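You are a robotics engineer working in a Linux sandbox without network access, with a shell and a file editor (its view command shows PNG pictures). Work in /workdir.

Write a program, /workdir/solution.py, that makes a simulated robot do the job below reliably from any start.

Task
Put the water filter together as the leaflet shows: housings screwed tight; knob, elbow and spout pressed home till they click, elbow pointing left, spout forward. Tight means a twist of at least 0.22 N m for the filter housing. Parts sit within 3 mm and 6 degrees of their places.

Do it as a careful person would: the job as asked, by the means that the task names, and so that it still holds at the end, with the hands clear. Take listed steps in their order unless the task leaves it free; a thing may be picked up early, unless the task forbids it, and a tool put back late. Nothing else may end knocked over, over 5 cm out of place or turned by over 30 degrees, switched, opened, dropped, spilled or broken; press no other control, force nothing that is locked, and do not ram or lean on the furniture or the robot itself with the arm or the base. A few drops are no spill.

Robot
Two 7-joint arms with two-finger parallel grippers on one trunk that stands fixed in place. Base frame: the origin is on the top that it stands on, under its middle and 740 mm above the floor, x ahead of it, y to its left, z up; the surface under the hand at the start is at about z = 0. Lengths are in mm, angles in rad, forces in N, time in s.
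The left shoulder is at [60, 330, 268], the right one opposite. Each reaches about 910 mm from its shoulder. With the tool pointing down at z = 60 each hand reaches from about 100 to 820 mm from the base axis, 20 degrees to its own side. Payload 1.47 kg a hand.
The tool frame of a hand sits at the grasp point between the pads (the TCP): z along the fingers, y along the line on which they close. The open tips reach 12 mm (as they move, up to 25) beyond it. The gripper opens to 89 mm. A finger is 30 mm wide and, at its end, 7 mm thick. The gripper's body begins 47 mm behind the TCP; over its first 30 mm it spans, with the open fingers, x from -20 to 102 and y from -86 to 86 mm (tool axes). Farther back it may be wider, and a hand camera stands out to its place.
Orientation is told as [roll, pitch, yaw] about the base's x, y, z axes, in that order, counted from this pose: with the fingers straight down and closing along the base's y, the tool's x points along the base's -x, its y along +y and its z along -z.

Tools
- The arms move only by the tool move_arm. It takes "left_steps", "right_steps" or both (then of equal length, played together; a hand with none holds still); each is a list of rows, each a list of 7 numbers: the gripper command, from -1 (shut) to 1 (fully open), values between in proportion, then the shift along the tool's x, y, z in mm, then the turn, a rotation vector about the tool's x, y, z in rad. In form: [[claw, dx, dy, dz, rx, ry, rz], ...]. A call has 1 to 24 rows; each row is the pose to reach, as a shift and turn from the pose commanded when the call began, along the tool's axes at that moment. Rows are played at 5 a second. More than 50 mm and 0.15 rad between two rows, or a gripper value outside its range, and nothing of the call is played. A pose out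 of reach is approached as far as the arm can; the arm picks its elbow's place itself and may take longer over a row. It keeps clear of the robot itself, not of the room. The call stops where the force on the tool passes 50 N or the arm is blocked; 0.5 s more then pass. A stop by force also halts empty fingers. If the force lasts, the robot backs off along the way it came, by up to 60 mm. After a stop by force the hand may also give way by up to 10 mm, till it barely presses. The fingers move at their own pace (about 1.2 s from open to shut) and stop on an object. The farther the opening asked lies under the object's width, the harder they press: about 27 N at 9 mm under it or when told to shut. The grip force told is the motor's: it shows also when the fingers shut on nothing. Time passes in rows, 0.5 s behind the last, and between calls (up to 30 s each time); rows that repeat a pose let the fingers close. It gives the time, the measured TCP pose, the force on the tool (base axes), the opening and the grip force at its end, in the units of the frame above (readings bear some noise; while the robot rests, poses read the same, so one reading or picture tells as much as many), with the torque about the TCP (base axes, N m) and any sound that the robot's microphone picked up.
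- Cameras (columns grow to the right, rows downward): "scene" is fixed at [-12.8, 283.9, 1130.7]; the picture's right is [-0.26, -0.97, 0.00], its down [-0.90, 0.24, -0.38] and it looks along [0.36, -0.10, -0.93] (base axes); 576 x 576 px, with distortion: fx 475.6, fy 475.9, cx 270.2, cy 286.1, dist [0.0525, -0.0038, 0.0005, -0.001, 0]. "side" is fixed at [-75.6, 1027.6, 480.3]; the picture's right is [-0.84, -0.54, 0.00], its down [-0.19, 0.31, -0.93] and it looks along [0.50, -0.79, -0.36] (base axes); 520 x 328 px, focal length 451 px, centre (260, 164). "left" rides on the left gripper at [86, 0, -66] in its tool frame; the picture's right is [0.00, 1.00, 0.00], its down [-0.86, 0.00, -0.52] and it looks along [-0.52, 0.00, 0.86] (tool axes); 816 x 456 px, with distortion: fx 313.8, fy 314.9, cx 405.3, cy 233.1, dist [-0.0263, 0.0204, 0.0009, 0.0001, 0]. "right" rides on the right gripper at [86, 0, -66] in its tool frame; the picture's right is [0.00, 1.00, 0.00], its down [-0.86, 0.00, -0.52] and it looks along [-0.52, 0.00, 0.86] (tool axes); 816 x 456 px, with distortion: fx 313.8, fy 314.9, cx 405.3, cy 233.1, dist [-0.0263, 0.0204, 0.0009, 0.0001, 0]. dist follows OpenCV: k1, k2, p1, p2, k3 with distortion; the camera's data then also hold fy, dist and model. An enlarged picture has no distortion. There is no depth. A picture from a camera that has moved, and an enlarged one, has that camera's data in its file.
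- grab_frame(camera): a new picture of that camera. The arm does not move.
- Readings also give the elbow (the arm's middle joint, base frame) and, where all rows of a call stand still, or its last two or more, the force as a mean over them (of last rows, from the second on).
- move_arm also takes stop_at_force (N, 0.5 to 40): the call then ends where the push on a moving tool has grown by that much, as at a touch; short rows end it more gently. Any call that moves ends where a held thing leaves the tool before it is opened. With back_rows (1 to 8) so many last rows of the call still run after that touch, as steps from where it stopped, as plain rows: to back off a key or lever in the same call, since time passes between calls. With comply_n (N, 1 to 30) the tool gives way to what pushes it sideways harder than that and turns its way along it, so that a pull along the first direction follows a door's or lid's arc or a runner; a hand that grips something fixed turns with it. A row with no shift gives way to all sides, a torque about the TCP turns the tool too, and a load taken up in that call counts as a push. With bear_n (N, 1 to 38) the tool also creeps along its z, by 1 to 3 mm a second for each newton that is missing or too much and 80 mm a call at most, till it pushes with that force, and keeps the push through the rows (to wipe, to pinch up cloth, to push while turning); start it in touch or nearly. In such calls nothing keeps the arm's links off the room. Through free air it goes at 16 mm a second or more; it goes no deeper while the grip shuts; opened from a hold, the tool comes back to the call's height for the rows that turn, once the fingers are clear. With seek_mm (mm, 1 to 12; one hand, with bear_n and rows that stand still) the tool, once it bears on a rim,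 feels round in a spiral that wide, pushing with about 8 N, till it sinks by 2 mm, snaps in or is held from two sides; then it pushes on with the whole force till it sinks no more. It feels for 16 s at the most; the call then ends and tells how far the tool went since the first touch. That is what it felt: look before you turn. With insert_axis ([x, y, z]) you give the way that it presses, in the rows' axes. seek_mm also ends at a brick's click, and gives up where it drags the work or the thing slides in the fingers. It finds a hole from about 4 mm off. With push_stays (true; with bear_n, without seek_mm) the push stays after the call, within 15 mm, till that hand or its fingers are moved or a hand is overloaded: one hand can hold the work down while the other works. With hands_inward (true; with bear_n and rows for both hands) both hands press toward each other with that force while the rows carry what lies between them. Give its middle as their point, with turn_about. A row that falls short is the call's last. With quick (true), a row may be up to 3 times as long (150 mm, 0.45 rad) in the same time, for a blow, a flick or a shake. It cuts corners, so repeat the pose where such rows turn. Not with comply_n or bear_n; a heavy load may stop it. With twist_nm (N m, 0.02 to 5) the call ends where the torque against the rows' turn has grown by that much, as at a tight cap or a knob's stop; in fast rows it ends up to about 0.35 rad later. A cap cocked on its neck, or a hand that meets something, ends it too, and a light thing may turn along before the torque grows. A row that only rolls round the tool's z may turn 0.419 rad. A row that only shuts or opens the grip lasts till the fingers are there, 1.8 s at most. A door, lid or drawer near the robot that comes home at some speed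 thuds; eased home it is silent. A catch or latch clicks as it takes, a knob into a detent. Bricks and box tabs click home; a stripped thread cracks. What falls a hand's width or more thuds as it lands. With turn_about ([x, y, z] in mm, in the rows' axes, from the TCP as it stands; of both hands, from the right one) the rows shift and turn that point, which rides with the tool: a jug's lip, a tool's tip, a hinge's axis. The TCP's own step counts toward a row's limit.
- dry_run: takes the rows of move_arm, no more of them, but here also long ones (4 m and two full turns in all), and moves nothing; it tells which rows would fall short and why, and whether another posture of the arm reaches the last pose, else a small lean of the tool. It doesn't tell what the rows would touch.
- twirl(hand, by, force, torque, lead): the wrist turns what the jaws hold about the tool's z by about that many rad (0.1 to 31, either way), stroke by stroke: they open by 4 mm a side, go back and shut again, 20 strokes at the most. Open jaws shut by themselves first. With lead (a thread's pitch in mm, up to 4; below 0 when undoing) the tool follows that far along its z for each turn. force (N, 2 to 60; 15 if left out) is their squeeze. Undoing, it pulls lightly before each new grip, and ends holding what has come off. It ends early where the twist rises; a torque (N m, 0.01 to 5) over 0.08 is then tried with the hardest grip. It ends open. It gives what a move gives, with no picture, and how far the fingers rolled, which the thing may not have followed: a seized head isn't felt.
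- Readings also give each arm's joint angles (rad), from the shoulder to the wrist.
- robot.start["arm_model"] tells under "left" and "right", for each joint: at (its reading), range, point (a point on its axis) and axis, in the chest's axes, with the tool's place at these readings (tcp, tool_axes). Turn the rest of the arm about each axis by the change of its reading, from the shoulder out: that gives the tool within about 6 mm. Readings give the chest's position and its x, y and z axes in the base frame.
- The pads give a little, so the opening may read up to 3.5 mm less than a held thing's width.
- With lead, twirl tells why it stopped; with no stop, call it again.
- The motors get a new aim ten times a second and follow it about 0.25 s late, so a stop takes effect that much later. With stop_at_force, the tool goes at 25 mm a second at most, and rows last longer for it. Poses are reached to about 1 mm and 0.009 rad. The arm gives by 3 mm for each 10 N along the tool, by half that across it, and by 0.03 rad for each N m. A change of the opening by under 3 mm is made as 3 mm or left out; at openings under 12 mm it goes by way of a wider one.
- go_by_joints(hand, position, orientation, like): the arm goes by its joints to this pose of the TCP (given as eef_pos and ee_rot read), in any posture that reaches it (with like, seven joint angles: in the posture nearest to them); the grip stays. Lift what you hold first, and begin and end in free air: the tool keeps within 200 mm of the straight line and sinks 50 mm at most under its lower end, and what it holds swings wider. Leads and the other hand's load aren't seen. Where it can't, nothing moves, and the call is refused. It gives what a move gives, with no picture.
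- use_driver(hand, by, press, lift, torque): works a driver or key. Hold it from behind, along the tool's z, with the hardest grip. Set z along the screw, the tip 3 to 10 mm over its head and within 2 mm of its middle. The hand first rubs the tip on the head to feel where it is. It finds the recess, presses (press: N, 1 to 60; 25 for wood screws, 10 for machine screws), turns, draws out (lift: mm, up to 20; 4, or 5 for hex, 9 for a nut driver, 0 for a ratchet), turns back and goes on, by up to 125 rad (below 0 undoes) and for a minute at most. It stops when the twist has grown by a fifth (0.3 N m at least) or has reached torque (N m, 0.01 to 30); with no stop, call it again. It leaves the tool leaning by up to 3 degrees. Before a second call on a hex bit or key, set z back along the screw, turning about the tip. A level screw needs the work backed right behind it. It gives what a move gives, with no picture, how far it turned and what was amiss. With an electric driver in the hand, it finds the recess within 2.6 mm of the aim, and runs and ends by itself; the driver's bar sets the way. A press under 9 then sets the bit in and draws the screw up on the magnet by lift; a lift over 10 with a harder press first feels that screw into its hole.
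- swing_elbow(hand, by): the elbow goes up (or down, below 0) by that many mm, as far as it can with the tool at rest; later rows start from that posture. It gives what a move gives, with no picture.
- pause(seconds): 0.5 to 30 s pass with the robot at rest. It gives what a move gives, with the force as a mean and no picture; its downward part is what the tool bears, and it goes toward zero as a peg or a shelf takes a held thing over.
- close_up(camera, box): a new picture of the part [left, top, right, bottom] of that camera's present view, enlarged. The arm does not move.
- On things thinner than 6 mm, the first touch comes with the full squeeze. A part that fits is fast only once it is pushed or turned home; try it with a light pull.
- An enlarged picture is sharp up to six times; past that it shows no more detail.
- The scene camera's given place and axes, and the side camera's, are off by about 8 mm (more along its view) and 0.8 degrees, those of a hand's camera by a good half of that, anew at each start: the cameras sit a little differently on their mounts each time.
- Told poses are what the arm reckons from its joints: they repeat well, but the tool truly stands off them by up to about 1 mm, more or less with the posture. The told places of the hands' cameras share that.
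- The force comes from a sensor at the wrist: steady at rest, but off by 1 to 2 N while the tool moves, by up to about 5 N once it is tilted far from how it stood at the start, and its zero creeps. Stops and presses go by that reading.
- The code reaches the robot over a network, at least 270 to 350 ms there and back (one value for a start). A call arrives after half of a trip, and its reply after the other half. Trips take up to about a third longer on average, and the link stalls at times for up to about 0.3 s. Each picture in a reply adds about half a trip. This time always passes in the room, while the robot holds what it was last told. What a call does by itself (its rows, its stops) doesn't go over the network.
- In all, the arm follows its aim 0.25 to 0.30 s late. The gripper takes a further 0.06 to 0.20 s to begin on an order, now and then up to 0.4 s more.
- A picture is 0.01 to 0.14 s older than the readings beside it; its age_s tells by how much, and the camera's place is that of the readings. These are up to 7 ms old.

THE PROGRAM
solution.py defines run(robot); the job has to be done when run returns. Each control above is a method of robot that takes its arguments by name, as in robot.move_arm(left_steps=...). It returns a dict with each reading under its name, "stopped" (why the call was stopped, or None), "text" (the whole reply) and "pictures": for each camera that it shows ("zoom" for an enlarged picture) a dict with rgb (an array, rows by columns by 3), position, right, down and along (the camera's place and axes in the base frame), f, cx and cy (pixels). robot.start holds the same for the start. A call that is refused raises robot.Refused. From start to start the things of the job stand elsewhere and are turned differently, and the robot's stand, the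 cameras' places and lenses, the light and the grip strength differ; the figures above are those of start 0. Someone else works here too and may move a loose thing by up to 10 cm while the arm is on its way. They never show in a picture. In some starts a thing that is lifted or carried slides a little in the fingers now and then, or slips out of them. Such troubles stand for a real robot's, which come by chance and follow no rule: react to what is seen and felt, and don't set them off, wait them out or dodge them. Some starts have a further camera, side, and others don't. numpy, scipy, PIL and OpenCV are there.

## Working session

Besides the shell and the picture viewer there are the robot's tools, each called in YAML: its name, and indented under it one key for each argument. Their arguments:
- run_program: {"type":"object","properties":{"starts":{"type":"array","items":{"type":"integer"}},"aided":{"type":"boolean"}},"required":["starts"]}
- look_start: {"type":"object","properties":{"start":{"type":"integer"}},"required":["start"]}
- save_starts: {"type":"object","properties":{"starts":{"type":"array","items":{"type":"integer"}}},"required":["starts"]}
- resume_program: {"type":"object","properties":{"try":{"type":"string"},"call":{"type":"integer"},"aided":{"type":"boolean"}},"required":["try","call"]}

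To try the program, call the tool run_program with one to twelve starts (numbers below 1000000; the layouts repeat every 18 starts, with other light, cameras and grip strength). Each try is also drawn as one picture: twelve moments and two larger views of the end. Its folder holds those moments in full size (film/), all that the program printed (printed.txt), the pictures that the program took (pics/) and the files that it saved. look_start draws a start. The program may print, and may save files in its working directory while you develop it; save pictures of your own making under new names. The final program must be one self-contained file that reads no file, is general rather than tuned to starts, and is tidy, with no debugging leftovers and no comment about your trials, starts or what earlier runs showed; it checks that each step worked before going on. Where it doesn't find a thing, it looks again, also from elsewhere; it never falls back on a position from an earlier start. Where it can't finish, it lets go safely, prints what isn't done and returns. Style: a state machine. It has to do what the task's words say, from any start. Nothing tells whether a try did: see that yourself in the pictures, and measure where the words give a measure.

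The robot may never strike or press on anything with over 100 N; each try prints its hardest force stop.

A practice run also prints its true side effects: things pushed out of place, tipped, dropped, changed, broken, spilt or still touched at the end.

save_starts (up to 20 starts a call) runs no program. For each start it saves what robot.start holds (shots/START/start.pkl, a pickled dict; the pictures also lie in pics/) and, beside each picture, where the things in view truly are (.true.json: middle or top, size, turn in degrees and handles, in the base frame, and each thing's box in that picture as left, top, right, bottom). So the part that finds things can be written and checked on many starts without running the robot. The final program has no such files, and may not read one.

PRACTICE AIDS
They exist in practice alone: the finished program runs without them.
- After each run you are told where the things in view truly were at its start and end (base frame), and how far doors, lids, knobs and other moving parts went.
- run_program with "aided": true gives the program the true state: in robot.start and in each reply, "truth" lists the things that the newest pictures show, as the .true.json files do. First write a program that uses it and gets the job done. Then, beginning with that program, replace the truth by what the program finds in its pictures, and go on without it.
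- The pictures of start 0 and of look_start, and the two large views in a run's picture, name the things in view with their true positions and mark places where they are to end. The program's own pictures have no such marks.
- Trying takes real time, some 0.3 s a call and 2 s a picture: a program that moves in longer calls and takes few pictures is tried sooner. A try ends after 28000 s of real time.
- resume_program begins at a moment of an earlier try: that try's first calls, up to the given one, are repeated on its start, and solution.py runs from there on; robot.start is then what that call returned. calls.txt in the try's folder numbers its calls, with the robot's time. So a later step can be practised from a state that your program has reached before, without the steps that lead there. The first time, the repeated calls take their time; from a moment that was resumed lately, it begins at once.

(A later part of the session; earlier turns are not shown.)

```bash
cd /workdir/dev; cat pa_job.py
```

```text
# --------------------------------------------------------------------------------------
# The job
# --------------------------------------------------------------------------------------


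class State(enum.Enum):
    CALIBRATE, SURVEY, MAKE_ROOM, INSPECT, CHOOSE, APPROACH, GRIP, DRAG, CARRY, ALIGN = range(10)
    PRESS, DROP, SLIDE, SCREW, SET_DOWN, RELEASE, VERIFY, RECOVER, GIVE_UP, PARK, DONE = range(10, 21)


@dataclass(eq=False)
class Goal:
    """Where a part is to go, in the frame of its host: the filter, a holder or the floor."""

    kind: Kind
    places: list            # any of them will do
    entry: float            # how far above its place the part first meets the host
    fasten: State
    stop: float = 0.0       # how far above its place the hand brings it


def step(kind, seat, entry, fasten, stop=0.0):
    return Goal(kind, spins(kind, seat), entry, fasten, stop)


STEPS = [
    step(KNOB, frame((*STEM, 36)), 10, State.PRESS),
    *(step(SEAL, frame((*port, 32)), 30, State.DROP, stop=14) for port in PORTS.values()),
    *(step(CARTRIDGES[name], frame((*port, 46)), 16, State.SLIDE) for name, port in PORTS.items()),
    *(step(HOUSING, frame((*port, 36.5)), 95.5, State.SCREW) for port in PORTS.values()),
    step(ELBOW, frame((*INLET, 48)) @ turn(Z, np.pi), 14, State.PRESS),
    step(SPOUT, frame((*OUTLET, 48)) @ turn(Z, -np.pi / 2), 14, State.PRESS),
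]

# Where the left hand's camera looks over the table from: x, y, z, yaw, slant; the right one's are mirrored.
STATIONS = [(300, 680, 430, 1.5, 0.3), (300, 600, 430, 1.5, 0.3), (380, 500, 430, 1.5, 0.6),
            (380, 100, 430, 1.0, 0.3), (440, 300, 430, 0.0, 0.6), (380, 200, 430, -1.0, 0.3)]
FURTHER_STATIONS = [(240, 520, 380, 0.5, 0.3), (420, 600, 380, 0.0, 0.5), (420, 400, 400, -0.3, 0.0),
                    (280, 150, 380, -0.5, 0.3), (400, 40, 400, -0.4, 0.5)]

# The ways by which the bare base may be slid to make room for the hand; the short ones first.
SHIFTS = [0 * X] + [way * turn(Z, np.pi + angle)[:3, 0]
                    for way in (20, 30, 38) for angle in (0, 0.8, -0.8, 1.6, -1.6, 2.4, -2.4, 3.1)]


def with_part(assembly, done):
    """The filter once a step is done."""
    seat = done.places[0]
    return replace(assembly, edges=assembly.edges + moved_shape(seat, done.kind.edges if done.kind is not SEAL else []),
                   solids=assembly.solids + moved(seat, done.kind.solids))


def station_pose(arm, x, y, z, yaw, slant):
    return looking_from((x, y * arm.side, z), yaw * arm.side, slant)


def looking_from(eye, yaw, slant):
    """The tool's pose that has the camera at the eye, looking down and by slant toward the heading yaw."""
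    return frame(eye) @ turn(Z, yaw + np.pi) @ turn(Y, slant) @ DOWN @ frame(-CAMERA_MOUNT[:3, 3])


class Job:
    MOST_SETBACKS = 12      # in one step
    TIGHT = 0.45            # N m
    LEAD = 0.48             # mm that a housing sinks for a rad

    def __init__(self, robot):
        readings = dict(robot.start)
        self.robot = robot
        self.sounds = []            # of the push fits, in this step
        self.arms = [Arm(robot, name, readings, self.sounds) for name in ("left", "right")]
        cameras = [picture["position"] for name, picture in readings["pictures"].items() if name in ("scene", "side")]
        self.room = Room([post(70, 0, 330, *arm.linkage.shoulder[:2]) for arm in self.arms]
                         + [post(60, z - 60, z + 60, x, y) for x, y, z in cameras])
        self.steps = list(STEPS)    # those still to do
        self.setbacks = 0           # in this step
        self.failures = collections.Counter()       # of each arm and grip, in this step
        self.is_tight = False       # whether this step's housing was felt to be
        self.misfits = 0            # how often the part has failed to go in since it was picked up
        self.trouble = None         # where something last went wrong
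        self.shift = None           # by which the base is slid, once that is decided
        self.arm = self.arms[0]     # the arm at work
        self.part = self.grip = None
        self.held = None            # the held part's pose in the tool's frame
        self.host = self.goal = None
        self.place = None           # the one of the goal's places that was chosen

    def run(self, state=State.CALIBRATE):
        while state is not State.DONE:
            try:
                state = getattr(self, "on_" + state.name.lower())()
            except (Setback, self.robot.Refused) as setback:
                print(f"{state.name.lower()}: {setback}")
                state = {State.GIVE_UP: State.PARK, State.PARK: State.DONE}.get(state, State.RECOVER)
                self.setbacks += 1
                self.failures[self.arm, self.grip] += 1

    # ---- What is known ----

    @property
    def step(self):
        return self.steps[0]

    @property
    def seat(self):
        return self.room.base.pose @ self.step.places[0]

    def is_base_known(self):
        return self.room.base is not None and self.room.base.is_sure

    def offsets(self, pose):
        """How far a part stands beside its seat, how far above it, and by what angle it is off."""
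        offset = inverse(self.seat) @ pose
        angle = np.arccos(min(offset[2, 2], 1)) if self.step.kind.is_round else np.linalg.norm(rotvec(offset))
        return np.hypot(*offset[:2, 3]), offset[2, 3], angle

    def is_placed(self, pose):
        beside, above, angle = self.offsets(pose)
        return beside < 2.8 and abs(above) < (4 if self.step.fasten is State.PRESS else 2.8) and angle < 0.09

    def is_fastened(self):
        if self.step.fasten is State.PRESS:
            return self.sounds[-1:] in (["snap"], ["click"])
        return self.is_tight or self.step.fasten is not State.SCREW

    def has_entered(self, pose):
        """Whether the fitting already guides a part at this pose."""
        beside, above, _ = self.offsets(pose)
        return self.step.kind is not SEAL and beside < 4 and -5 < above < self.step.entry - 4 and pose[2, 2] > 0.995

    def over_place(self, height, beside=(0, 0)):
        """The tool's pose that has the held part this high over its place."""
        return raised(self.host.pose @ self.place @ frame((*beside, 0)), height) @ inverse(self.held)

    def height_left(self):
        return self.arm.aim[2, 3] - self.over_place(0)[2, 3]

    def holds(self, arm):
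        return arm is self.arm and self.held is not None

    def has_lost_part(self):
        return self.held is not None and abs(self.arm.opening - self.grip.width) > 4

    def obstacles(self, arm, solids):
        """What an arm has to keep clear of: these solids and the other arm, out of the way."""
        return Solids(solids + [solid for other in self.arms if other is not arm for solid in other.solids(other.parked)])

    def riding_points(self, arm):
        points = hand_skin(round(arm.opening))
        return np.r_[points, apply(self.held, self.part.kind.skin)] if self.holds(arm) else points

    # ---- Planning ----

    def penalty(self, arm, grip):
        return 4 * self.failures[arm, grip] ** 2

    def rate_pick(self, arm, grip, part, others):
        """The merit of taking a part from among the other solids, and the part's pose that goes with it."""
        places, sights = spins(part.kind, part.pose), part.skin[::5]
        merit, index = best_place(arm, part.kind, grip, places, self.obstacles(arm, others), lambda _: sights, 110)
        return merit - self.penalty(arm, grip), places[index or 0]

    def rate_put(self, arm, grip, host, goal, others):
        """The merit of bringing a part to a goal among the other solids, and the place that goes with it."""
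        places = [raised(host.pose @ place, goal.stop) for place in goal.places]
        obstacles = self.obstacles(arm, others + off_axis(host.solids, places[0]))
        marks = apply(host.pose, np.reshape(host.kind.marks, (-1, 3)))
        stroke = STROKE if goal.fasten is State.SCREW and grip.is_straight else 0.0
        merit, index = best_place(arm, goal.kind, grip, places, obstacles,
                                  lambda place: marks if len(marks) else place[None, :3, 3],
                                  goal.entry + 55 - goal.stop, stroke)
        return merit, goal.places[index or 0]

    def ways_to_fit(self, base, goal, others):
        """The arms and grips that have room to do a step on the filter."""
        choice = [grip for grip in GRIPS[goal.kind] if grip.is_straight or goal.fasten is not State.SCREW]
        return ((arm, grip) for grip in choice for arm in self.arms
                if grip.cost < 10 and self.rate_put(arm, grip, base, goal, others)[0] > -np.inf)

    def has_room(self, pose):
        """Whether every step could be done with the base at this pose; a part in a holder has to come straight."""
        base, others = Thing(BASE, pose), self.room.fixed_solids()
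        for goal in self.steps:
            parts = self.room.all(goal.kind) if goal.kind in HOLDERS else []
            if not any(all(self.rate_pick(arm, grip, part, others)[0] > -np.inf for part in parts)
                       for arm, grip in self.ways_to_fit(base, goal, others)):
                return False
            base.kind = with_part(base.kind, goal)
        return True

    def destinations(self, part, arm):
        """Lists of hosts and goals for a part: its seat, then places from which it can be taken better."""
        kind, base = part.kind, self.room.base
        yield [(base, self.step)]
        others = self.room.solids(without=[part])
        ways = list(self.ways_to_fit(base, self.step, self.room.solids(without=[part, base])))

        def is_handy(pose):
            return any(self.rate_pick(*way, Thing(kind, pose), others)[0] > -np.inf for way in ways)

        if kind in HOLDERS:
            yield [(holder, Goal(kind, places, 14, State.SLIDE)) for holder in self.room.free_holders(part)
                   if (places := [turn(Z, yaw) for yaw in all_round(8) if is_handy(holder.pose @ turn(Z, yaw))])]
        fitters = [fitter for fitter, _ in ways] or [arm]
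        spots = self.room.free_spots(part, {arm, arm if arm in fitters else fitters[0]})
        for rest in kind.rests:
            if rest[2, 2] > -0.5:
                places = [frame(spot) @ turn(Z, yaw) @ place for spot in spots for yaw in all_round(12)
                          for place in spins(kind, rest, 1 if rest[2, 2] > 0.5 else 2)]
                yield [(Thing(FLOOR, frame()), Goal(kind, places, 0, State.SET_DOWN))] if places else []

    def best_destination(self, arm, grip, part, choice):
        rated = [(*self.rate_put(arm, grip, host, goal, self.room.solids(without=[part, host])), host, goal)
                 for host, goal in choice]
        return max(rated, key=lambda entry: entry[0], default=[-np.inf])

    def take_up(self, options):
        """Settle on the best option that an arm can get to: (merit, arm, grip, part, the part's pose).

        Tell whether there is any.
        """
        for merit, arm, grip, part, pose in sorted(options, key=lambda option: -option[0])[:8]:
            angles, leeway = arm.linkage.solve(grip.lookout(part.kind, pose))
            routes = arm.routes(arm.parked, angles[0], self.obstacles(arm, self.room.solids()), hand_skin(89))
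            if merit > -np.inf and leeway[0] > 0 and any(routes):
                self.change_to(arm)
                self.grip, self.part, part.pose = grip, part, pose
                return True
        return False

    # ---- Moving ----

    def change_to(self, arm):
        if arm is not self.arm:
            self.park(self.arm)
            self.arm = arm

    def travel(self, arm, goal):
        others = [solid for other in self.arms if other is not arm for solid in other.solids()]
        arm.travel(goal, Solids(self.room.solids() + others), self.riding_points(arm))
        self.check_hold()

    def park(self, arm):
        if distance(arm.pose, arm.parking) > 10:
            self.travel(arm, arm.parking)

    def go(self, goal, **manner):
        if stopped := self.arm.go(goal, **manner):
            raise Setback(stopped)
        self.check_hold()
        if distance(self.arm.pose, goal) > 8:
            self.arm.aim = self.arm.pose
            raise Setback(f"the {self.arm.name} arm falls short")

    def lower(self, goal, force, step):
        """Go toward the goal till the tool meets something; tell whether it did."""
        touched = self.arm.go(goal, step, stop_at_force=force)
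        self.check_hold()
        return bool(touched)

    def point_home(self):
        """Turn the held part about its plug till it points the way of its place."""
        part = self.arm.pose @ self.held
        pivot, angle = frame(part[:3, 3]), rotvec(self.host.pose @ self.place @ inverse(part))[2]
        if abs(angle) > 0.025:
            self.go(pivot @ turn(Z, angle) @ inverse(pivot) @ self.arm.aim, step=2)

    def check_hold(self):
        if self.has_lost_part():
            raise Setback(f"the {self.part.kind.name} is not in the fingers")

    def carry(self, destinations):
        """Bring the part high over the first destination that has room for it."""
        for choice in destinations:
            merit, *chosen = self.best_destination(self.arm, self.grip, self.part, choice)
            if merit > -np.inf:
                self.place, self.host, self.goal = chosen
                return self.travel(self.arm, self.over_place(self.goal.entry + 55))
        raise Setback(f"there is no room for the {self.part.kind.name}")

    def sink(self, height, force):
        """Lower the part to this height above its place, or till it meets this force; tell whether it is there."""
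        for margin, step in ((12, 4), (0, 1.5)):
            way = self.height_left() - height - margin
            if way > 1 and self.lower(raised(self.arm.aim, -way), force, step):
                break
        return self.height_left() < height + 2.5

    def insert(self, height):
        """Lower the part to this height above its place, feeling for the hole if it catches on the rim."""
        free = self.arm.read("wrist_force")
        if self.part.kind is SPOUT:
            self.tap_in()
        elif not self.sink(height, 5):
            self.measure_hold()
            if self.height_left() > height + 2.5:
                self.arm.play(np.zeros((2, 6)), bear_n=9, seek_mm=4, insert_axis=(-self.arm.pose[2, :3]).tolist())
                self.arm.ease(free)
        if not self.sink(height, 7):
            raise Setback(f"the {self.part.kind.name} does not go in")

    def tap_in(self):
        """Find the spout's hole by taps, each where it is likeliest: if slid about, the spout would swing."""
        arm, entry, misses = self.arm, self.goal.entry, []
        spots = np.array(list(itertools.product(np.linspace(-5, 5, 41), repeat=2)))
        while len(misses) < 22:
            self.sink(entry - 8, 3)
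            if self.height_left() < entry - 0.8:
< truncated lines 311-445 >
...:
            base.pose = found.pose @ inverse(socket) @ base.pose
        found = fit(SPOUT.shape, spout, level, [view], grain=0.2)
        if found.merit > 0.25:
            self.held = inverse(arm.pose) @ found.pose

    # ---- The states ----

    def on_calibrate(self):
        """Take both arms out of the way, and see how their cameras sit on the hands."""
        for arm in sorted(self.arms, key=lambda arm: -arm.pose[2, 3]):
            self.park(arm)
        for arm in self.arms:
            arm.set_opening(FULL_OPENING)
            views = []
            for station in STATIONS[-2:]:
                self.travel(arm, station_pose(arm, *station))
                views += [arm.look(apply(arm.pose, box_corners((-16, 44 * side, -25), (16, 59 * side, 13))))
                          for side in (1, -1)]
            found = fit_mount(views, arm.opening)
            if found.merit > 0.5:
                arm.mount = found.pose
            self.park(arm)
        return State.SURVEY

    def on_survey(self):
        """Look for the filter and the parts that it still lacks: where something went wrong, then all over."""
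        parts = [goal.kind for goal in self.steps[self.held is not None:]]
        needed = {self.step.kind} if self.setbacks else set(parts)
        views = []
        for stations in ([], STATIONS, FURTHER_STATIONS):
            if stations:
                for arm in sorted(self.arms, key=lambda arm: arm is not self.arm):
                    views += self.look_from(arm, [station_pose(arm, *station) for station in stations])
                    self.park(arm)
            elif self.trouble is not None:
                views += self.look_round(self.trouble, 270)
            if views:
                self.room.survey(views, parts, self.step)
                if self.is_base_known() and all(len(self.room.all(kind)) >= parts.count(kind) for kind in needed):
                    break
        self.trouble = None
        if not self.is_base_known():
            raise Setback("the base is not to be seen")
        return State.CARRY if self.held is not None else State.MAKE_ROOM

    def on_make_room(self):
        """Decide whether the base has to be slid a little, so that the hands have room and reach for every step."""
        base = self.room.base
        if base.kind is not BASE or self.shift is not None:
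            return State.INSPECT
        others = Solids(self.room.covers(without=[base]))
        shifts = [shift for shift in SHIFTS if not shift.any() or others.gap(base.skin + shift) > 5]
        has_room = functools.lru_cache(None)(lambda *shift: self.has_room(frame(shift) @ base.pose))
        shift = next((shift for reserve in (7, 0) for shift in shifts
                      if has_room(*shift) and has_room(*(shift + reserve * X))), SHIFTS[0])
        solids = self.room.solids(without=[base])
        if shift.any() and self.take_up((self.rate_pick(arm, grip, base, solids)[0], arm, grip, base, base.pose)
                                        for arm in self.arms for grip in GRIPS[BASE]):
            self.shift = shift
            return State.APPROACH
        return State.INSPECT

    def on_inspect(self):
        """Have a close look at the step's parts where it matters how they lie and that is not sure."""
        for part in self.room.all(self.step.kind):
            if not part.is_sure:
                views = self.look_round(part.middle, 170, box_corners(part.skin.min(0) - 30, part.skin.max(0) + 30))
                if views and not self.room.find_closely(part, views, self.step):
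                    self.trouble = part.middle
                    raise Setback(f"the {part.kind.name} is not where it was")
        return State.CHOOSE

    def on_choose(self):
        """Choose the part, the arm and the grip: straight to the seat if it can be, else to a better place first."""
        kind, base = self.step.kind, self.room.base
        parts, self.misfits = self.room.all(kind), 0
        for self.part in parts:
            if self.is_fastened() and self.is_placed(self.part.pose):
                self.room.things.remove(self.part)
                return self.next_step()
            if self.has_entered(self.part.pose):
                options = []
                for arm, grip in itertools.product(self.arms, GRIPS[kind]):
                    if grip.is_straight or kind is not HOUSING:
                        merit, place = self.best_destination(arm, grip, self.part, [(base, self.step)])[:2]
                        turned = inverse(self.step.places[0]) @ place
                        pose = self.seat @ turned if kind.is_round else self.part.pose.copy()
                        pose[:3, 3] = self.part.pose[:3, 3]
                        options.append((merit - self.penalty(arm, grip), arm, grip, self.part, pose))
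                if self.take_up(options):
                    return State.APPROACH
        picks = [(*self.rate_pick(arm, grip, part, self.room.solids(without=[part])), arm, grip, part)
                 for part in parts for arm in self.arms for grip in GRIPS[kind]]
        picks = sorted((pick for pick in picks if pick[0] > -np.inf), key=lambda pick: -pick[0])
        destinations = {(part, arm): self.destinations(part, arm) for *_, arm, _, part in picks}
        for stage in range(4):
            choices, options = {key: next(lists, []) for key, lists in destinations.items()}, []
            for merit, pose, arm, grip, part in picks:
                if sum(option[0] > merit + AMPLE + 9 - grip.cost for option in options) < 3:
                    options.append((merit + self.best_destination(arm, grip, part, choices[part, arm])[0],
                                    arm, grip, part, pose))
            if self.take_up(options):
                return State.APPROACH
        for part in parts:
            self.room.mistrust(part)
            self.trouble = part.middle
        raise Setback(f"there is no room to take the {kind.name}" if parts else f"no {kind.name} is to be seen")

    def on_approach(self):
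        """Come down to the part in two stages, finding it anew at each."""
        part, arm = self.part, self.arm
        twist = 0.15 if not part.kind.is_round or abs(part.pose[2, 2]) < 0.9 else 0.0
        self.trouble = part.middle
        self.travel(arm, self.grip.lookout(part.kind, part.pose))
        arm.set_opening(self.grip.width + SPARE)
        view = arm.look(box_corners(part.skin.min(0) - 15, part.skin.max(0) + 15))
        self.find_again(part, view, (10, 10, 3, 0.03, 0.03, twist))
        self.go(backed(part.pose @ self.grip.tool, self.grip.way_out(part.kind)))
        self.find_again(part, arm.look(part.skin), (4, 4, 3, 0.04, 0.04, twist / 2), least=0.28)
        return State.GRIP

    def on_grip(self):
        arm, part = self.arm, self.part
        goal = part.pose @ self.grip.tool
        self.go(backed(goal, self.grip.way_out(part.kind) - 6))
        touched = self.lower(goal, 6, 4)
        if distance(arm.pose, goal) > 4:
            raise Setback(f"the fingers do not get to the {part.kind.name}")
        if touched:
            self.go(raised(arm.aim, 0.5))
        arm.set_opening(0)
        self.held = inverse(self.grip.tool)
        self.check_hold()
        if part is self.room.base:
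            return State.DRAG
        self.room.things.remove(part)
        if self.has_entered(part.pose):
            self.host, self.goal = self.room.base, self.step
            self.place = max(self.step.places, key=lambda place: (self.host.pose @ place)[:3, 0] @ part.pose[:3, 0])
            return self.step.fasten
        self.go(raised(arm.aim, 20), step=8)
        self.go(raised(arm.aim, 35))
        return State.CARRY

    def on_drag(self):
        self.go(frame(self.shift) @ self.arm.aim, step=3)
        self.let_go()
        self.go(raised(self.arm.aim, 50))
        self.host = self.room.base
        self.host.pose = frame(self.shift) @ self.host.pose
        self.find_host(12)
        return State.INSPECT

    def on_carry(self):
        """Bring the part over its seat; one that has twice failed to go in is put down, to be taken anew."""
        self.carry(itertools.islice(self.destinations(self.part, self.arm), int(self.misfits >= 2), None))
        return State.ALIGN

    def on_align(self):
        """Find the host and the part in the fingers, from high up and again just over the place."""
        self.misfits += 1
        for way, height in ((12, 12), (3, 4)):
            self.find_host(way)
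            self.measure_hold()
            if self.lower(self.over_place(self.goal.entry + height), 6, 5):
                break
        return self.goal.fasten

    def on_press(self):
        """Press the knob, elbow or spout home till it clicks: in the fingers or, if it slips in them, from above."""
        kind = self.part.kind
        self.insert(3)
        if not kind.is_round:
            self.measure_hold(slide=0.3)
            self.point_home()
        if self.push_home(17, 3) or self.push_home(24, 1) or kind is SPOUT and self.push_home(31, 1):
            return State.RELEASE
        if kind is not SPOUT:
            self.poise_over(self.seat[:3, 3] + (kind.skin[:, 2].max() + 2) * Z)
            self.push_home(32, 11)
            self.go(raised(self.arm.aim, 10))
        return State.RELEASE

    def on_drop(self):
        """Let the seal fall round the boss, then push it down with a finger on either side."""
        self.lower(self.over_place(self.goal.stop), 4, 2)
        if self.height_left() > self.goal.stop + 8:
            raise Setback("the seal does not come down to the boss")
        astride = frame((self.host.pose @ self.place)[:3, :3] @ -self.grip.point * (1, 1, 0)) @ self.over_place(6.5)
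        self.held = None
        self.arm.set_opening(15)
        self.go(raised(self.arm.aim, 26))
        self.go(raised(astride, 32))
        self.arm.set_opening(52)
        self.lower(astride, 14, 2.5)
        if self.arm.aim[2, 3] > astride[2, 3] + 4:
            raise Setback("the seal does not go down round the boss")
        return State.RELEASE

    def on_slide(self):
        """Lower a cartridge down its spigot, or a part into a holder, till it stands."""
        self.insert(2)
        if not self.lower(raised(self.arm.aim, -10), 4, 1.2):
            raise Setback(f"the {self.part.kind.name} met nothing to stand on")
        return State.RELEASE

    def on_screw(self):
        """Set the housing on its thread, turn it down stroke by stroke, then tighten it in small steps."""
        arm = self.arm
        self.insert(9)
        self.lower(raised(arm.aim, -8), 4, 1.2)
        if not self.grip.is_straight:
            self.part.pose = arm.pose @ self.held
            self.room.things.append(self.part)
            self.let_go()
            return State.CHOOSE
        start = frame((arm.pose @ self.held)[:3, 3], levelled(self.host.pose @ self.place)[:3, :3]) @ self.grip.tool
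        self.held, turned = inverse(self.grip.tool), 0.0
        while turned < 22:
            arm.set_opening(self.grip.width + 10)
            arm.aim = arm.pose
            arm.go(raised(start, -self.LEAD * min(turned, 13)))
            zero = arm.read("torque")[2]
            arm.set_opening(0)
            self.check_hold()
            before = arm.pose
            stopped = arm.play([(0, 0, self.LEAD * angle, 0, 0, angle) for angle in np.linspace(0, STROKE, 9)[1:]],
                               bear_n=4, twist_nm=0.1)
            stroke = rotvec(inverse(before) @ arm.pose)[2]
            turned += stroke
            if stopped and stroke < STROKE - 0.3:
                self.is_tight = self.tighten(zero)
                if self.is_tight:
                    return State.RELEASE
                turned += 0.35
        raise Setback("the housing does not get tight")

    def on_set_down(self):
        if not self.lower(self.over_place(-22), 4, 1.5):
            raise Setback(f"the {self.part.kind.name} met nothing to stand on")
        return State.RELEASE

    def on_release(self):
        self.let_go()
        self.part.pose, self.part.is_sure = self.host.pose @ self.place, True
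        self.room.things.append(self.part)
        self.go(raised(self.arm.aim, 35))
        if self.goal is self.step:
            return State.VERIFY
        self.setbacks += 1
        return State.CHOOSE if self.setbacks <= self.MOST_SETBACKS else State.GIVE_UP

    def on_verify(self):
        """See that the part sits in its place; one that does but is still loose is taken again."""
        part = self.part
        self.find_host(3)
        part.pose = self.host.pose @ self.place
        view = self.arm.look(box_corners(part.skin.min(0) - 10, part.skin.max(0) + 10))
        self.find_again(part, view, (3, 3, 5, 0.08, 0.08, 0.15 * (not part.kind.is_round)), least=0.25)
        if not self.is_placed(part.pose) or not self.is_fastened():
            self.trouble = part.middle
            raise Setback(f"the {part.kind.name} is not home")
        self.room.things.remove(part)
        return self.next_step()

    def next_step(self):
        base = self.room.base
        base.kind = self.room.assembly = with_part(base.kind, self.steps.pop(0))
        self.setbacks, self.trouble, self.is_tight = 0, None, False
        self.sounds.clear()
        self.failures.clear()
        return State.INSPECT if self.steps else State.PARK

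    def on_recover(self):
        """Get the hand clear; try again with a part that is still well held, else look at things anew."""
        arm = self.arm
        if self.setbacks > self.MOST_SETBACKS:
            return State.GIVE_UP
        if self.held is not None:
            pose = arm.pose @ self.held
            if self.has_lost_part() or self.part is self.room.base or self.has_entered(pose):
                self.trouble = pose[:3, 3] * (1, 1, 0) + 20 * Z
                self.let_go()
        elif self.part and self.grip and distance(arm.pose, self.part.pose @ self.grip.tool) < 40:
            self.let_go()
        if arm.pose[2, 3] < 240:
            arm.go(raised(arm.aim, 40))
        return State.CARRY if self.held is not None and self.is_base_known() else State.SURVEY

    def on_give_up(self):
        """Put down what is held."""
        print("Not done:", ", ".join(goal.kind.name for goal in self.steps))
        if self.held is not None:
            if not self.has_lost_part() and not self.has_entered(self.arm.pose @ self.held):
                with contextlib.suppress(Setback, self.robot.Refused):
                    self.carry(choice for choice in self.destinations(self.part, self.arm)
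                               if choice and choice[0][0].kind is FLOOR)
                self.arm.go(raised(self.arm.aim, -self.arm.aim[2, 3]), step=4, stop_at_force=4)
            self.let_go()
        return State.PARK

    def on_park(self):
        for arm in self.arms:
            self.park(arm)
        return State.DONE


def run(robot):
    Job(robot).run()
```

```bash
cd /workdir/dev; sed -n 305,450p pa_job.py
```

```text
        """Find the spout's hole by taps, each where it is likeliest: if slid about, the spout would swing."""
        arm, entry, misses = self.arm, self.goal.entry, []
        spots = np.array(list(itertools.product(np.linspace(-5, 5, 41), repeat=2)))
        while len(misses) < 22:
            self.sink(entry - 8, 3)
            if self.height_left() < entry - 0.8:
                self.sink(entry - 8, 6)
            if self.height_left() < entry - 4:
                return
            if not misses:
                self.held = inverse(arm.pose) @ raised(arm.pose @ self.held, entry - self.height_left())
            misses.append(arm.pose)
            self.go(raised(arm.aim, 2.5))
            if len(misses) in (1, 10) and self.goal is self.step:
                self.sight_socket()
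            back = inverse(self.host.pose @ self.place)
            odds = -np.sum((spots / (2.0, 1.5)) ** 2, 1)
            for tool in misses:
                apart = np.linalg.norm(spots - apply(back @ tool @ self.held, -entry * Z)[:2], axis=1)
                odds -= 4 * np.exp(-(apart / 0.9) ** 2)
            self.go(self.over_place(entry + 2, beside=spots[odds.argmax()]))

    def push_home(self, force, way):
        """Push down over this way with this force at the most, and ease off; tell whether the part has clicked."""
        free = self.arm.read("wrist_force")
        self.lower(raised(self.arm.aim, -way - 0.45 * force), force, 1.2)
        self.arm.ease(free)
        return self.is_fastened()

    def poise_over(self, point):
        """Let go of the part and bring the shut fingertips 8 mm over a point."""
        self.let_go()
        self.go(raised(self.arm.aim, 12))
        self.arm.set_opening(0)
        corners = apply(self.arm.aim, [(x, 0, tip_reach(0)) for x in (-12, 12)])
        tip = corners[corners[:, 2] < corners[:, 2].min() + 3].mean(0)
        self.go(frame(point + 8 * Z - tip) @ self.arm.aim, step=12)

    def tighten(self, zero):
        """Turn on in small steps; tell whether the twist has reached the measure."""
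        self.arm.call("pause", self.arm.aim, seconds=0.5)
        for _ in range(14):
            if self.arm.read("torque")[2] - zero > self.TIGHT:
                return True
            self.arm.play([(0, 0, 0, 0, 0, 0.025)] * 3)
        return False

    def let_go(self):
        """Open the fingers and draw them back off the part."""
        self.held = None
        if self.arm.opening < self.grip.width + SPARE - 2:
            self.arm.set_opening(self.grip.width + SPARE)
        self.go(backed(self.arm.aim, self.grip.way_out(self.part.kind)), step=12)

    # ---- Looking ----

    def look(self, arm, around=None):
        view = arm.look(around)
        return view.behind(moved(arm.pose @ self.held, self.part.kind.solids)) if self.holds(arm) else view

    def look_round(self, point, height, around=None):
        """Views of a point from up to three sides, by the arm that has the most room there."""
        covers = Solids([solid for solid in self.room.solids() if Solids([solid]).gap(point[None]) > 20])

        def poses_for(arm):
            obstacles, chosen = self.obstacles(arm, self.room.solids()), {}
            for rise, slant, yaw in itertools.product((0, 60, 120), (0.55, 0.2), all_round(12)):
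                eye = point + (height + rise) * (Z - np.tan(slant) * turn(Z, yaw)[:3, 0])
                pose = looking_from(eye, yaw, slant)
                if all(np.cos(yaw - other) < 0.1 for other in chosen) and not covers.hides(eye, point[None])[0]:
                    angles, leeway = arm.linkage.solve(pose)
                    if leeway[0] > 0.1 and arm.gaps(angles, obstacles, self.riding_points(arm))[0] > 25:
                        chosen[yaw] = pose
            return [*chosen.values()][:3]

        choice = [self.arm] if self.held is not None else sorted(self.arms, key=lambda arm: -arm.side * point[1])
        arm, poses = max(((arm, poses_for(arm)) for arm in choice), key=lambda entry: min(len(entry[1]), 2))
        self.change_to(arm)
        return self.look_from(arm, poses, around)

    def look_from(self, arm, poses, around=None):
        """Views from those of the poses that the arm can get to."""
        views = []
        for pose in poses:
            with contextlib.suppress(NoWay):
                self.travel(arm, pose)
                if not self.holds(arm) and arm.opening < 50:
                    arm.set_opening(FULL_OPENING)
                views.append(self.look(arm, around))
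        return views

    def find_again(self, thing, view, spread, least=0.33):
        """Refine a thing's pose from a close view; if the base is hardly in view it is taken to be where it was."""
        found = fit_middle(thing.kind, thing.pose, spread, [view.behind(self.room.covers(without=[thing]))])
        if thing is self.room.base and found.expected < 100 and found.count < 40:
            return
        if found.merit < least or found.pose[:3, 2] @ thing.pose[:3, 2] < 0:
            self.room.mistrust(thing)
            self.trouble = thing.middle
            raise Setback(f"the {thing.kind.name} is not where it was")
        thing.pose = found.pose

    def find_host(self, way):
        """Look at what is to take the part; it may be off by this way."""
        host = self.host
        if host.kind is HOLDER:
            view = self.look(self.arm, box_corners(host.skin.min(0) - 15, host.skin.max(0) + 15))
            self.find_again(host, view, (way, way, 2, 0, 0, 0), least=0.2)
        elif host.kind is not FLOOR:
            host.pose = levelled(host.pose)
            self.find_again(host, self.look(self.arm), (way, way, 2, 0.01, 0.01, way / 200), least=0.3)

    def measure_hold(self, slide=6.0):
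        """See how the part sits in the fingers; it may have slid or swung between them."""
        kind, pinch, tool = self.part.kind, frame(self.grip.point), self.arm.pose
        start = tool @ self.held @ pinch
        view = self.arm.look(np.r_[apply(tool @ self.held, kind.skin), apply(raised(tool @ self.held, -12), kind.skin)])
        closing = tool[:3, 1]
        level = unit(np.cross(closing, Z))
        shape, axes = moved_shape(inverse(pinch), kind.shape), np.c_[level, closing, np.cross(level, closing)]
        twist = 0 if kind.is_round else 0.08
        found = fit(shape, start, (4, 1.5, slide, 0.04, 0.1, twist), [view], axes)
        for drop in (0, 14) if found.merit < 0.45 and slide > 1 else ():
            other = fit(shape, raised(start, -drop), (7, 1.5, 10, 0.04, 0.35, twist), [view], axes)
            if other.merit > max(0.45, found.merit + 0.15) and other.count > found.count:
                found = other
        if found.merit > 0.15:
            self.held = inverse(tool) @ found.pose @ inverse(pinch)

    def sight_socket(self):
        """Hold the spout beside its socket, and measure both in one enlarged picture."""
        arm, base = self.arm, self.host
        aside = inverse(self.held)[:2, 1]
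        self.go(self.over_place(self.goal.entry + 5, beside=26 * unit(aside * np.sign(aside.sum()))))
        self.measure_hold(slide=0.3)
        spout, socket = arm.pose @ self.held, base.pose @ frame((*OUTLET, 0))
        view = arm.look(np.r_[apply(spout, box_corners((-12, -12, -14), (12, 12, 35))),
                              apply(socket, box_corners((-14, -14, 32), (14, 14, 48)))])
        level = (3, 3, 0, 0, 0, 0)
        found = fit(SOCKET, socket, level, [view.behind(moved(spout, SPOUT.solids))], grain=0.2)
        if found.merit > 0.25:
            base.pose = found.pose @ inverse(socket) @ base.pose
        found = fit(SPOUT.shape, spout, level, [view], grain=0.2)
        if found.merit > 0.25:
            self.held = inverse(arm.pose) @ found.pose
```

```bash
cd /workdir/dev; cat p6_things.py p7_room.py
```

```text
# --------------------------------------------------------------------------------------
# The things of the job. A part's frame has z up as it sits on the base, and x the way it points.
# --------------------------------------------------------------------------------------


@dataclass(eq=False)
class Kind:
    name: str
    edges: list
    solids: list
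    rests: list = field(default_factory=lambda: [frame()])      # how it can lie on a level floor
    yaws: np.ndarray = field(default_factory=lambda: all_round(36))     # the turns under which it is looked for
    marks: tuple = ()       # what is to be in view when it takes a part
    is_round: bool = False
    hides_itself: bool = False

    def shape(self):
        return self_hidden(self.edges, self.solids) if self.hides_itself else self.edges

    def skin(self):
        return skin(self.solids, 8)

    def middle(self):
        return (self.skin.min(0) + self.skin.max(0)) / 2


@dataclass(eq=False)
class Thing:
    kind: Kind
    pose: np.ndarray
    is_sure: bool = True        # whether it is well known where and how it lies

    @property
    def solids(self):
        return moved(self.pose, self.kind.solids)

    @property
    def skin(self):
        return apply(self.pose, self.kind.skin)

    @property
    def middle(self):
        return apply(self.pose, self.kind.middle)


def on_side(radius, length):
    return frame((-length / 2, 0, radius)) @ turn(Y, np.pi / 2)


def on_head(length):
    return frame(length * Z) @ turn(Y, np.pi)


def cartridge(name, colour):
    if colour == "dark":
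        shape = drum(colour, 18.75, 0.5, 85.5)
    else:
        shape = drum(colour, 18.9, 0.5, 10, faces=(-1,)) + drum(colour, 18.9, 76, 85.7, faces=(1,))
        shape += [("any", flanks(18.75, 12, 74))]
    shape += [("dark", circle(86 * Z, 6.3)), ("dark", circle(0 * Z, 6.3, -1))]
    return Kind(name, shape, [post(19, 0, 86)], [frame(), on_side(19, 86)], is_round=True)


def flat_rests(radius, middle):
    return [frame(radius * Z) @ turn(X, side * np.pi / 2) @ frame(-np.array(middle)) for side in (1, -1)]


PORTS = {"sediment": (-85, 14), "carbon": (0, 14), "mineral": (85, 14)}
PORT_COLOURS = {"sediment": "yellow", "carbon": "dark", "mineral": "green"}
INLET, OUTLET, STEM = (-147, 14), (147, 14), (42.5, -47)

KNOB = Kind("knob", drum("blue", 12.5, 0, 15.5) + [("any", circle(0 * Z, 3.7, -1))], [post(12.5, 0, 18)],
            [frame(), on_side(12.5, 18), on_head(18)], is_round=True)
SEAL = Kind("seal", [("red", rims(29, 0.25, 2.75)), ("red", rims(23.5, 0, 3.75, side=-1))],
            [post(29, 0, 5)], [frame(4 * Z)], is_round=True)
CARTRIDGES = {name: cartridge(f"{name} cartridge", colour) for name, colour in PORT_COLOURS.items()}
HOUSING = Kind("housing",
               drum("blue", 28.2, 0.7, 17.5, faces=(-1,)) + drum("blue", 28.2, 98, 102, faces=(1,))
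               + [("any", flanks(27.8, 22, 95))],
               [post(28, 0, 105)], [frame(), on_side(28, 105), on_head(105)], is_round=True)


def cap_evidence(pose, views):
    """From 1, if a housing's cap is where this pose has it, to -1, if it is at the other end.

    At the cap the end face is blue and the wall just beside it clear; at the mouth it is the other way round.
    """
    outward, votes = round_about(10)[0], []
    for view, (end, facing) in itertools.product(views, ((105, 1), (0, -1))):
        for points, normals, sign in ((end * Z + 12 * outward, facing * Z, facing),
                                      ((end - 12 * facing) * Z + 28 * outward, outward, -facing)):
            points = apply(pose, points)
            seen = view.shows(points) & (np.sum(normals @ pose[:3, :3].T * unit(view.eye - points), 1) > 0.25)
            votes += [*sign * np.clip(view.sample("blue", view.project(points)[None])[0] - 1.1, -1, 1)[seen]]
    return sum(votes) / (len(votes) + 8)


PLUG = [("any", flanks(5, -12, -2))]
ELBOW = Kind("elbow",
             PLUG + [("any", flanks(9, 1, 10)), ("any", rims(9, 0, 27.25)), ("any", circle(30 * Z, 7)),
                     ("any", tube(spaced((11, 0, 20), (21, 0, 20), 1.5), 8))]
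             + moved_shape(frame(20 * Z) @ turn(Y, np.pi / 2), drum("blue", 7, 22.5, 26, faces=(1,))),
             [post(5, -14, 0), post(9, 0, 30), rod(8.5, (0, 0, 20), (26, 0, 20))],
             flat_rests(9, (0, 0, 15)), hides_itself=True)

BEND = np.linspace(np.pi, 0, 25)
SPOUT_PIPE = np.r_[spaced(38 * Z, 111 * Z, 4), np.c_[30 + 30 * np.cos(BEND), 0 * BEND, 115 + 30 * np.sin(BEND)],
                   spaced((60, 0, 111), (60, 0, 102), 4)]
SPOUT = Kind("spout",
             PLUG + [("any", flanks(9, 1, 27)), ("any", rims(9, 0, 28, faces=(-1,))), ("any", tube(SPOUT_PIPE, 5))],
             [post(5, -14, 0), post(9, 0, 35), post(5, 35, 116), post(5, 100, 116, x=60)]
             + [rod(5, start, end) for start, end in zip(SPOUT_PIPE[19:43:6], SPOUT_PIPE[25:44:6])],
             flat_rests(7, (20, 0, 80)), hides_itself=True)

SOCKET = [("any", rims(11, 32, 47.6)), ("any", circle(47.6 * Z, 5.15))]
PLATE = block((-165, -63, 0), (165, 63, 32), is_floor=True)
BASE = Kind(
    "base",
    [("plain", side) for side in oblong(31 * Z, 164.2, 62.2, 6, step=8, seen_from=-1)]
    + [(PORT_COLOURS[name], side) for name, (x, _) in PORTS.items()
       for side in oblong(np.array([x, -25.3, 32]), 24.6, 5.2, 2, step=2)]
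    + [edge for port in PORTS.values() for edge in moved_shape(
        frame((*port, 0)), [("any", circle(46 * Z, 21.1)), ("any", flanks(6, 48, 59))])]
    + [edge for socket in (INLET, OUTLET) for edge in moved_shape(frame((*socket, 0)), SOCKET)]
    + moved_shape(frame((*STEM, 0)), [("any", rims(8, 32, 35))]),
    [PLATE, post(8, 32, 46, *STEM), post(11, 32, 48, *INLET), post(11, 32, 48, *OUTLET)]
    + [replace(post(22.5, 32, 46, *port), is_floor=True) for port in PORTS.values()]
    + [post(6, 46, 62, *port) for port in PORTS.values()],
    yaws=all_round(120), marks=tuple(itertools.product(np.linspace(-160, 160, 9), (-60, -25, 60), [33])),
    hides_itself=True)

TRAY = Kind(
    "tray",
    [("plain", side) for side in oblong(0 * Z, 159, 119, 25, step=8, seen_from=1)
     + oblong(12 * Z, 160, 120, 25, step=8, seen_from=-1)],
    [block((-160, -120, 0), (160, 120, 4), is_floor=True)]
    + [block(np.multiply(low, (sign, sign, 1)), np.multiply(high, (sign, sign, 1))) for sign in (1, -1)
       for low, high in (((156, -120, 0), (160, 120, 12)), ((-160, 116, 0), (160, 120, 12)))],
    yaws=all_round(60) / 2)
HOLDER = Kind("holder", drum("any", 12, -16, 0, faces=(1,)) + [("any", circle(0 * Z, 5.5))], [post(12, -16, 0)])
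HOLDERS = {ELBOW: frame((0, -42, 20)) @ turn(Z, -np.pi / 2), SPOUT: frame((100, -44, 20)) @ turn(Z, -np.pi / 2)}

LEAFLET = Kind(
    "leaflet",
    [("plain", line(-200 * Y, 200 * Y, -X, step=10))]
    + [("plain", line((5, side * 210, 10), (46, side * 210, 90), side * Y, step=6)) for side in (1, -1)],
    [*moved(turn(Y, -1.1), [block((0, -212, -60), (300, 212, 3))]), block((60, -212, 0), (160, 212, 110))],
    yaws=np.linspace(-0.5, 0.5, 21))
WALL = Kind("wall", [], [block((-5, -2000, -100), (500, 2000, 1500))])
FLOOR = Kind("floor", [], [])


# --------------------------------------------------------------------------------------
# The room: what stands where
# --------------------------------------------------------------------------------------

TABLE_TOP = block((-300, -2000, -100), (1200, 2000, 0), is_floor=True)
MAST = [post(62, 0, 170), rod(30, (-20, 0, 100), (-200, 0, 600))]
UNSEEN_ROOM = [block((600, -2000, 0), (900, 2000, 1500)), block((-200, -2000, 0), (900, 2000, 190)),
               block((480, -2000, 0), (900, 2000, 270))]       # kept clear of until the room is seen
PARTS = [SEAL, HOUSING, CARTRIDGES["sediment"], CARTRIDGES["mineral"], KNOB, CARTRIDGES["carbon"], SPOUT, ELBOW]
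LEANING = (9, 9, 9, 0.4, 0.4, 0.3)     # how far a part that leans on something may be off a level rest


def fit_middle(kind, start, spread, views, **manner):
    """Fit a thing's pose, turning it about its middle; a housing's outline is tried both ways round."""
    middle = frame(kind.middle * (kind in PARTS))
    shape, back = moved_shape(inverse(middle), kind.shape), inverse(middle)
    found = fit(shape, start @ middle, spread, views, **manner)
    if kind is HOUSING and found.merit > 0.25 and cap_evidence(found.pose @ back, views) < 0.3:
        found = max(found, fit(shape, found.pose @ turn(Y, np.pi), spread, views, **manner),
                    key=lambda either: either.merit + 0.15 * cap_evidence(either.pose @ back, views))
    return replace(found, pose=found.pose @ back)


class Room:
    def __init__(self, fixtures):
        self.fixtures = [TABLE_TOP, *MAST, *fixtures]
        self.table = None
        self.assembly = BASE
        self.things = []
        self.phantoms = []      # things that a close look did not bear out

    def all(self, kind):
        return [thing for thing in self.things if thing.kind is kind]

    @property
    def base(self):
        return next(iter(self.all(self.assembly)), None)

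    def solids(self, without=()):
        if self.table is None:
            return self.fixtures + UNSEEN_ROOM
        return self.fixtures + [solid for thing in self.things if thing not in without for solid in thing.solids]

    def fixed_solids(self):
        return self.solids(without=[thing for thing in self.things if thing.kind not in (WALL, LEAFLET, TRAY)])

    def covers(self, without=()):
        return [solid for solid in self.solids(without) if solid.pose[2, 3] + solid.half[2] > 8]

    def floor_height(self, point):
        """The height of the table, tray, plate or boss under a point."""
        return max(solid.pose[2, 3] + solid.half[2] for solid in self.solids() if solid.is_floor
                   and np.all(np.abs(apply(inverse(solid.pose), point)[:2]) < solid.half[:2]))

    def is_vacant(self, kind, pose, step=None):
        """Whether a thing could be at this pose; the step's part may be on the fitting that takes it."""
        thing, solids = Thing(kind, raised(pose, 3)), self.solids()
        if step and kind is step.kind and self.base:
            solids = self.solids(without=[self.base]) + off_axis(self.base.solids, self.base.pose @ step.places[0])
        return (Solids(solids).gap(thing.middle[None]) > 0
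                and all(np.linalg.norm(other.middle - thing.middle) > 20 for other in self.all(kind)))

    def free_spots(self, part, arms, count=8):
        """Spots on a level floor, with room all round and within easy reach, the nearest to the part first."""
        others = Solids([replace(solid, is_floor=False) for solid in self.covers(without=[part])])
        low, high = self.table
        spots = [np.array([x, y, 0]) for x in np.arange(200, high[0] - 150, 30)
                 for y in np.arange(low[1] + 90, high[1] - 90, 30)
                 if all(280 < np.linalg.norm((x, y) - arm.linkage.shoulder[:2]) < 620 for arm in arms)]
        spots = [spot + self.floor_height(spot) * Z for spot in spots
                 if others.gap(spot + np.outer((8, 50, 100), Z), enough=80) > 62]
        spots.sort(key=lambda spot: np.linalg.norm(spot - part.middle))
        chosen = []
        for spot in spots:
            if all(np.linalg.norm(spot - other) > 70 for other in chosen):
                chosen.append(spot)
        return chosen[:count]

    def free_holders(self, part):
        others = [thing for thing in self.things if thing.kind in HOLDERS and thing is not part]
        return [holder for holder in self.all(HOLDER) if all(distance(other.pose, holder.pose) > 8 for other in others)]

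    def mistrust(self, thing):
        thing.is_sure = False
        if thing.kind in PARTS:
            self.phantoms.append(Thing(thing.kind, thing.pose))

    def credit(self, kind, found):
        """A fit's merit, less what close looks at the same place have said against it."""
        middle = Thing(kind, found.pose).middle
        return found.merit - 0.06 * sum(np.linalg.norm(other.middle - middle) < 15
                                        for other in self.phantoms if other.kind is kind)

    def seeds(self, kind, plan, level, count, step):
        """The likeliest poses for a kind of thing that lies on a floor of about this height."""
        for rest in kind.rests:
            yaws = [0] if kind.is_round and abs(rest[2, 2]) > 0.9 else kind.yaws
            poses = plan.matches(kind.shape, raised(rest, level), yaws)
            poses = (raised(pose, self.floor_height(pose[:3, 3]) - level) for pose in poses)
            poses = itertools.islice((pose for pose in poses if self.is_vacant(kind, pose, step)), 8 * count)
            yield from sorted(poses, key=lambda pose: -likeness(kind.shape, pose, plan.views, 3.0))[:count]

    def hints(self, kind, step):
        """Poses where a kind of part belongs: in its holder, or on its way into its seat."""
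        poses = [tray.pose @ turn(Z, yaw) @ HOLDERS[kind]
                 for tray in self.all(TRAY) for yaw in (0, np.pi) if kind in HOLDERS]
        if kind is step.kind and self.base:
            poses += [raised(self.base.pose @ step.places[0], height) for height in (1, 7, 14)]
        return poses

    def add(self, kind, found):
        """Take a fit for true; a part found in its holder tells where the holders are."""
        is_sure = kind not in PARTS or kind is not KNOB and found.pose[2, 2] > 0.998 and found.merit > 0.5
        self.things.append(Thing(kind, found.pose, is_sure))
        for tray, yaw in itertools.product(self.all(TRAY), (0, np.pi)):
            rack = tray.pose @ turn(Z, yaw)
            if kind in HOLDERS and distance(rack @ HOLDERS[kind], found.pose) < 10 and not self.all(HOLDER):
                self.things += [Thing(HOLDER, rack @ place) for place in HOLDERS.values()]

    def find(self, kind, wanted, views, former, step):
        """Add things of a kind till there are so many, as far as the views show them."""
        views = [view.behind(self.covers()) for view in views]
        low, high = self.table
        plan = Plan(views, (high[0] - 330, low[1]) if kind is LEAFLET else low - 10, high + 10)
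        is_part = kind not in (LEAFLET, self.assembly, TRAY)
        spread = (8, 8, 6, 0.04, 0.04, 0.15) if is_part else (6, 6, 1, 0.003, 0.003, 0.04)
        known = [thing.pose for thing in former if thing.kind is kind] + self.hints(kind, step)
        fits = []

        def leaning():
            for found in sorted(fits, key=lambda found: -self.credit(kind, found))[:12]:
                if self.is_vacant(kind, found.pose, step):
                    yield from (raised(found.pose, height) for height in (4, 14))

        searches = [(known, spread, 0.5), (self.seeds(kind, plan, 3, wanted + 3, step), spread, 0.46),
                    (self.seeds(kind, plan, 32, 8, step), spread, 0.46), (leaning() if is_part else [], LEANING, 0.38)]
        for seeds, spread, least in searches:
            if len(self.all(kind)) < wanted:
                fits += [fit_middle(kind, seed, spread, views, grain=0.9) for seed in seeds]
            for found in sorted(fits, key=lambda found: -self.credit(kind, found)):
                if len(self.all(kind)) < wanted and self.credit(kind, found) > least:
                    if self.is_vacant(kind, found.pose, step):
                        self.add(kind, found)

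    def find_closely(self, part, views, step):
        """Find out from close views how a part lies; tell whether it is there at all."""
        kind = part.kind
        self.things.remove(part)
        views = [view.behind(self.covers()) for view in views]
        plan = Plan(views, part.middle[:2] - 45, part.middle[:2] + 45)
        seeds = [part.pose, *self.seeds(kind, plan, self.floor_height(part.middle), 2, step)]
        fits = [fit_middle(kind, seed, (6, 6, 6, 0.1, 0.1, 0.15), views, grain=0.4) for seed in seeds]
        if max(found.merit for found in fits) < 0.55:
            fits += [fit_middle(kind, found.pose, LEANING, views, grain=0.4) for found in fits]
        found = max(fits, key=lambda found: found.merit)
        if found.merit < 0.38:
            self.mistrust(part)
            return False
        self.things.append(Thing(kind, found.pose))
        return True

    def is_in_sight(self, thing, views):
        point = thing.middle[None]
        return any(distance(view.pose, thing.pose) < 600 and view.shows(point, border=40)[0] for view in views)

    def survey(self, views, parts, step):
        """Find the table, what stands on it, and these kinds of part, each as often as it is listed.

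        What is known stays as it is where the views don't show it.
        """
        if self.table is None:
            plan = Plan([view.behind(self.fixtures[1:]) for view in views], (-150, -950), (900, 950))
            self.table = plan.extent("green")
            self.things = [Thing(WALL, frame(self.table[1][0] * X))]
        base = self.base
        former = [thing for thing in self.things
                  if (thing is base or thing.kind in PARTS) and self.is_in_sight(thing, views)]
        self.things = [thing for thing in self.things if thing not in former]
        for kind, wanted in ((LEAFLET, 1), (self.assembly, 1), (TRAY, 2)):
            self.find(kind, wanted, views, former, step)
        if base and not self.base:
            self.things.append(replace(base, is_sure=False))
        for kind in PARTS:
            self.find(kind, parts.count(kind), views, former, step)
```

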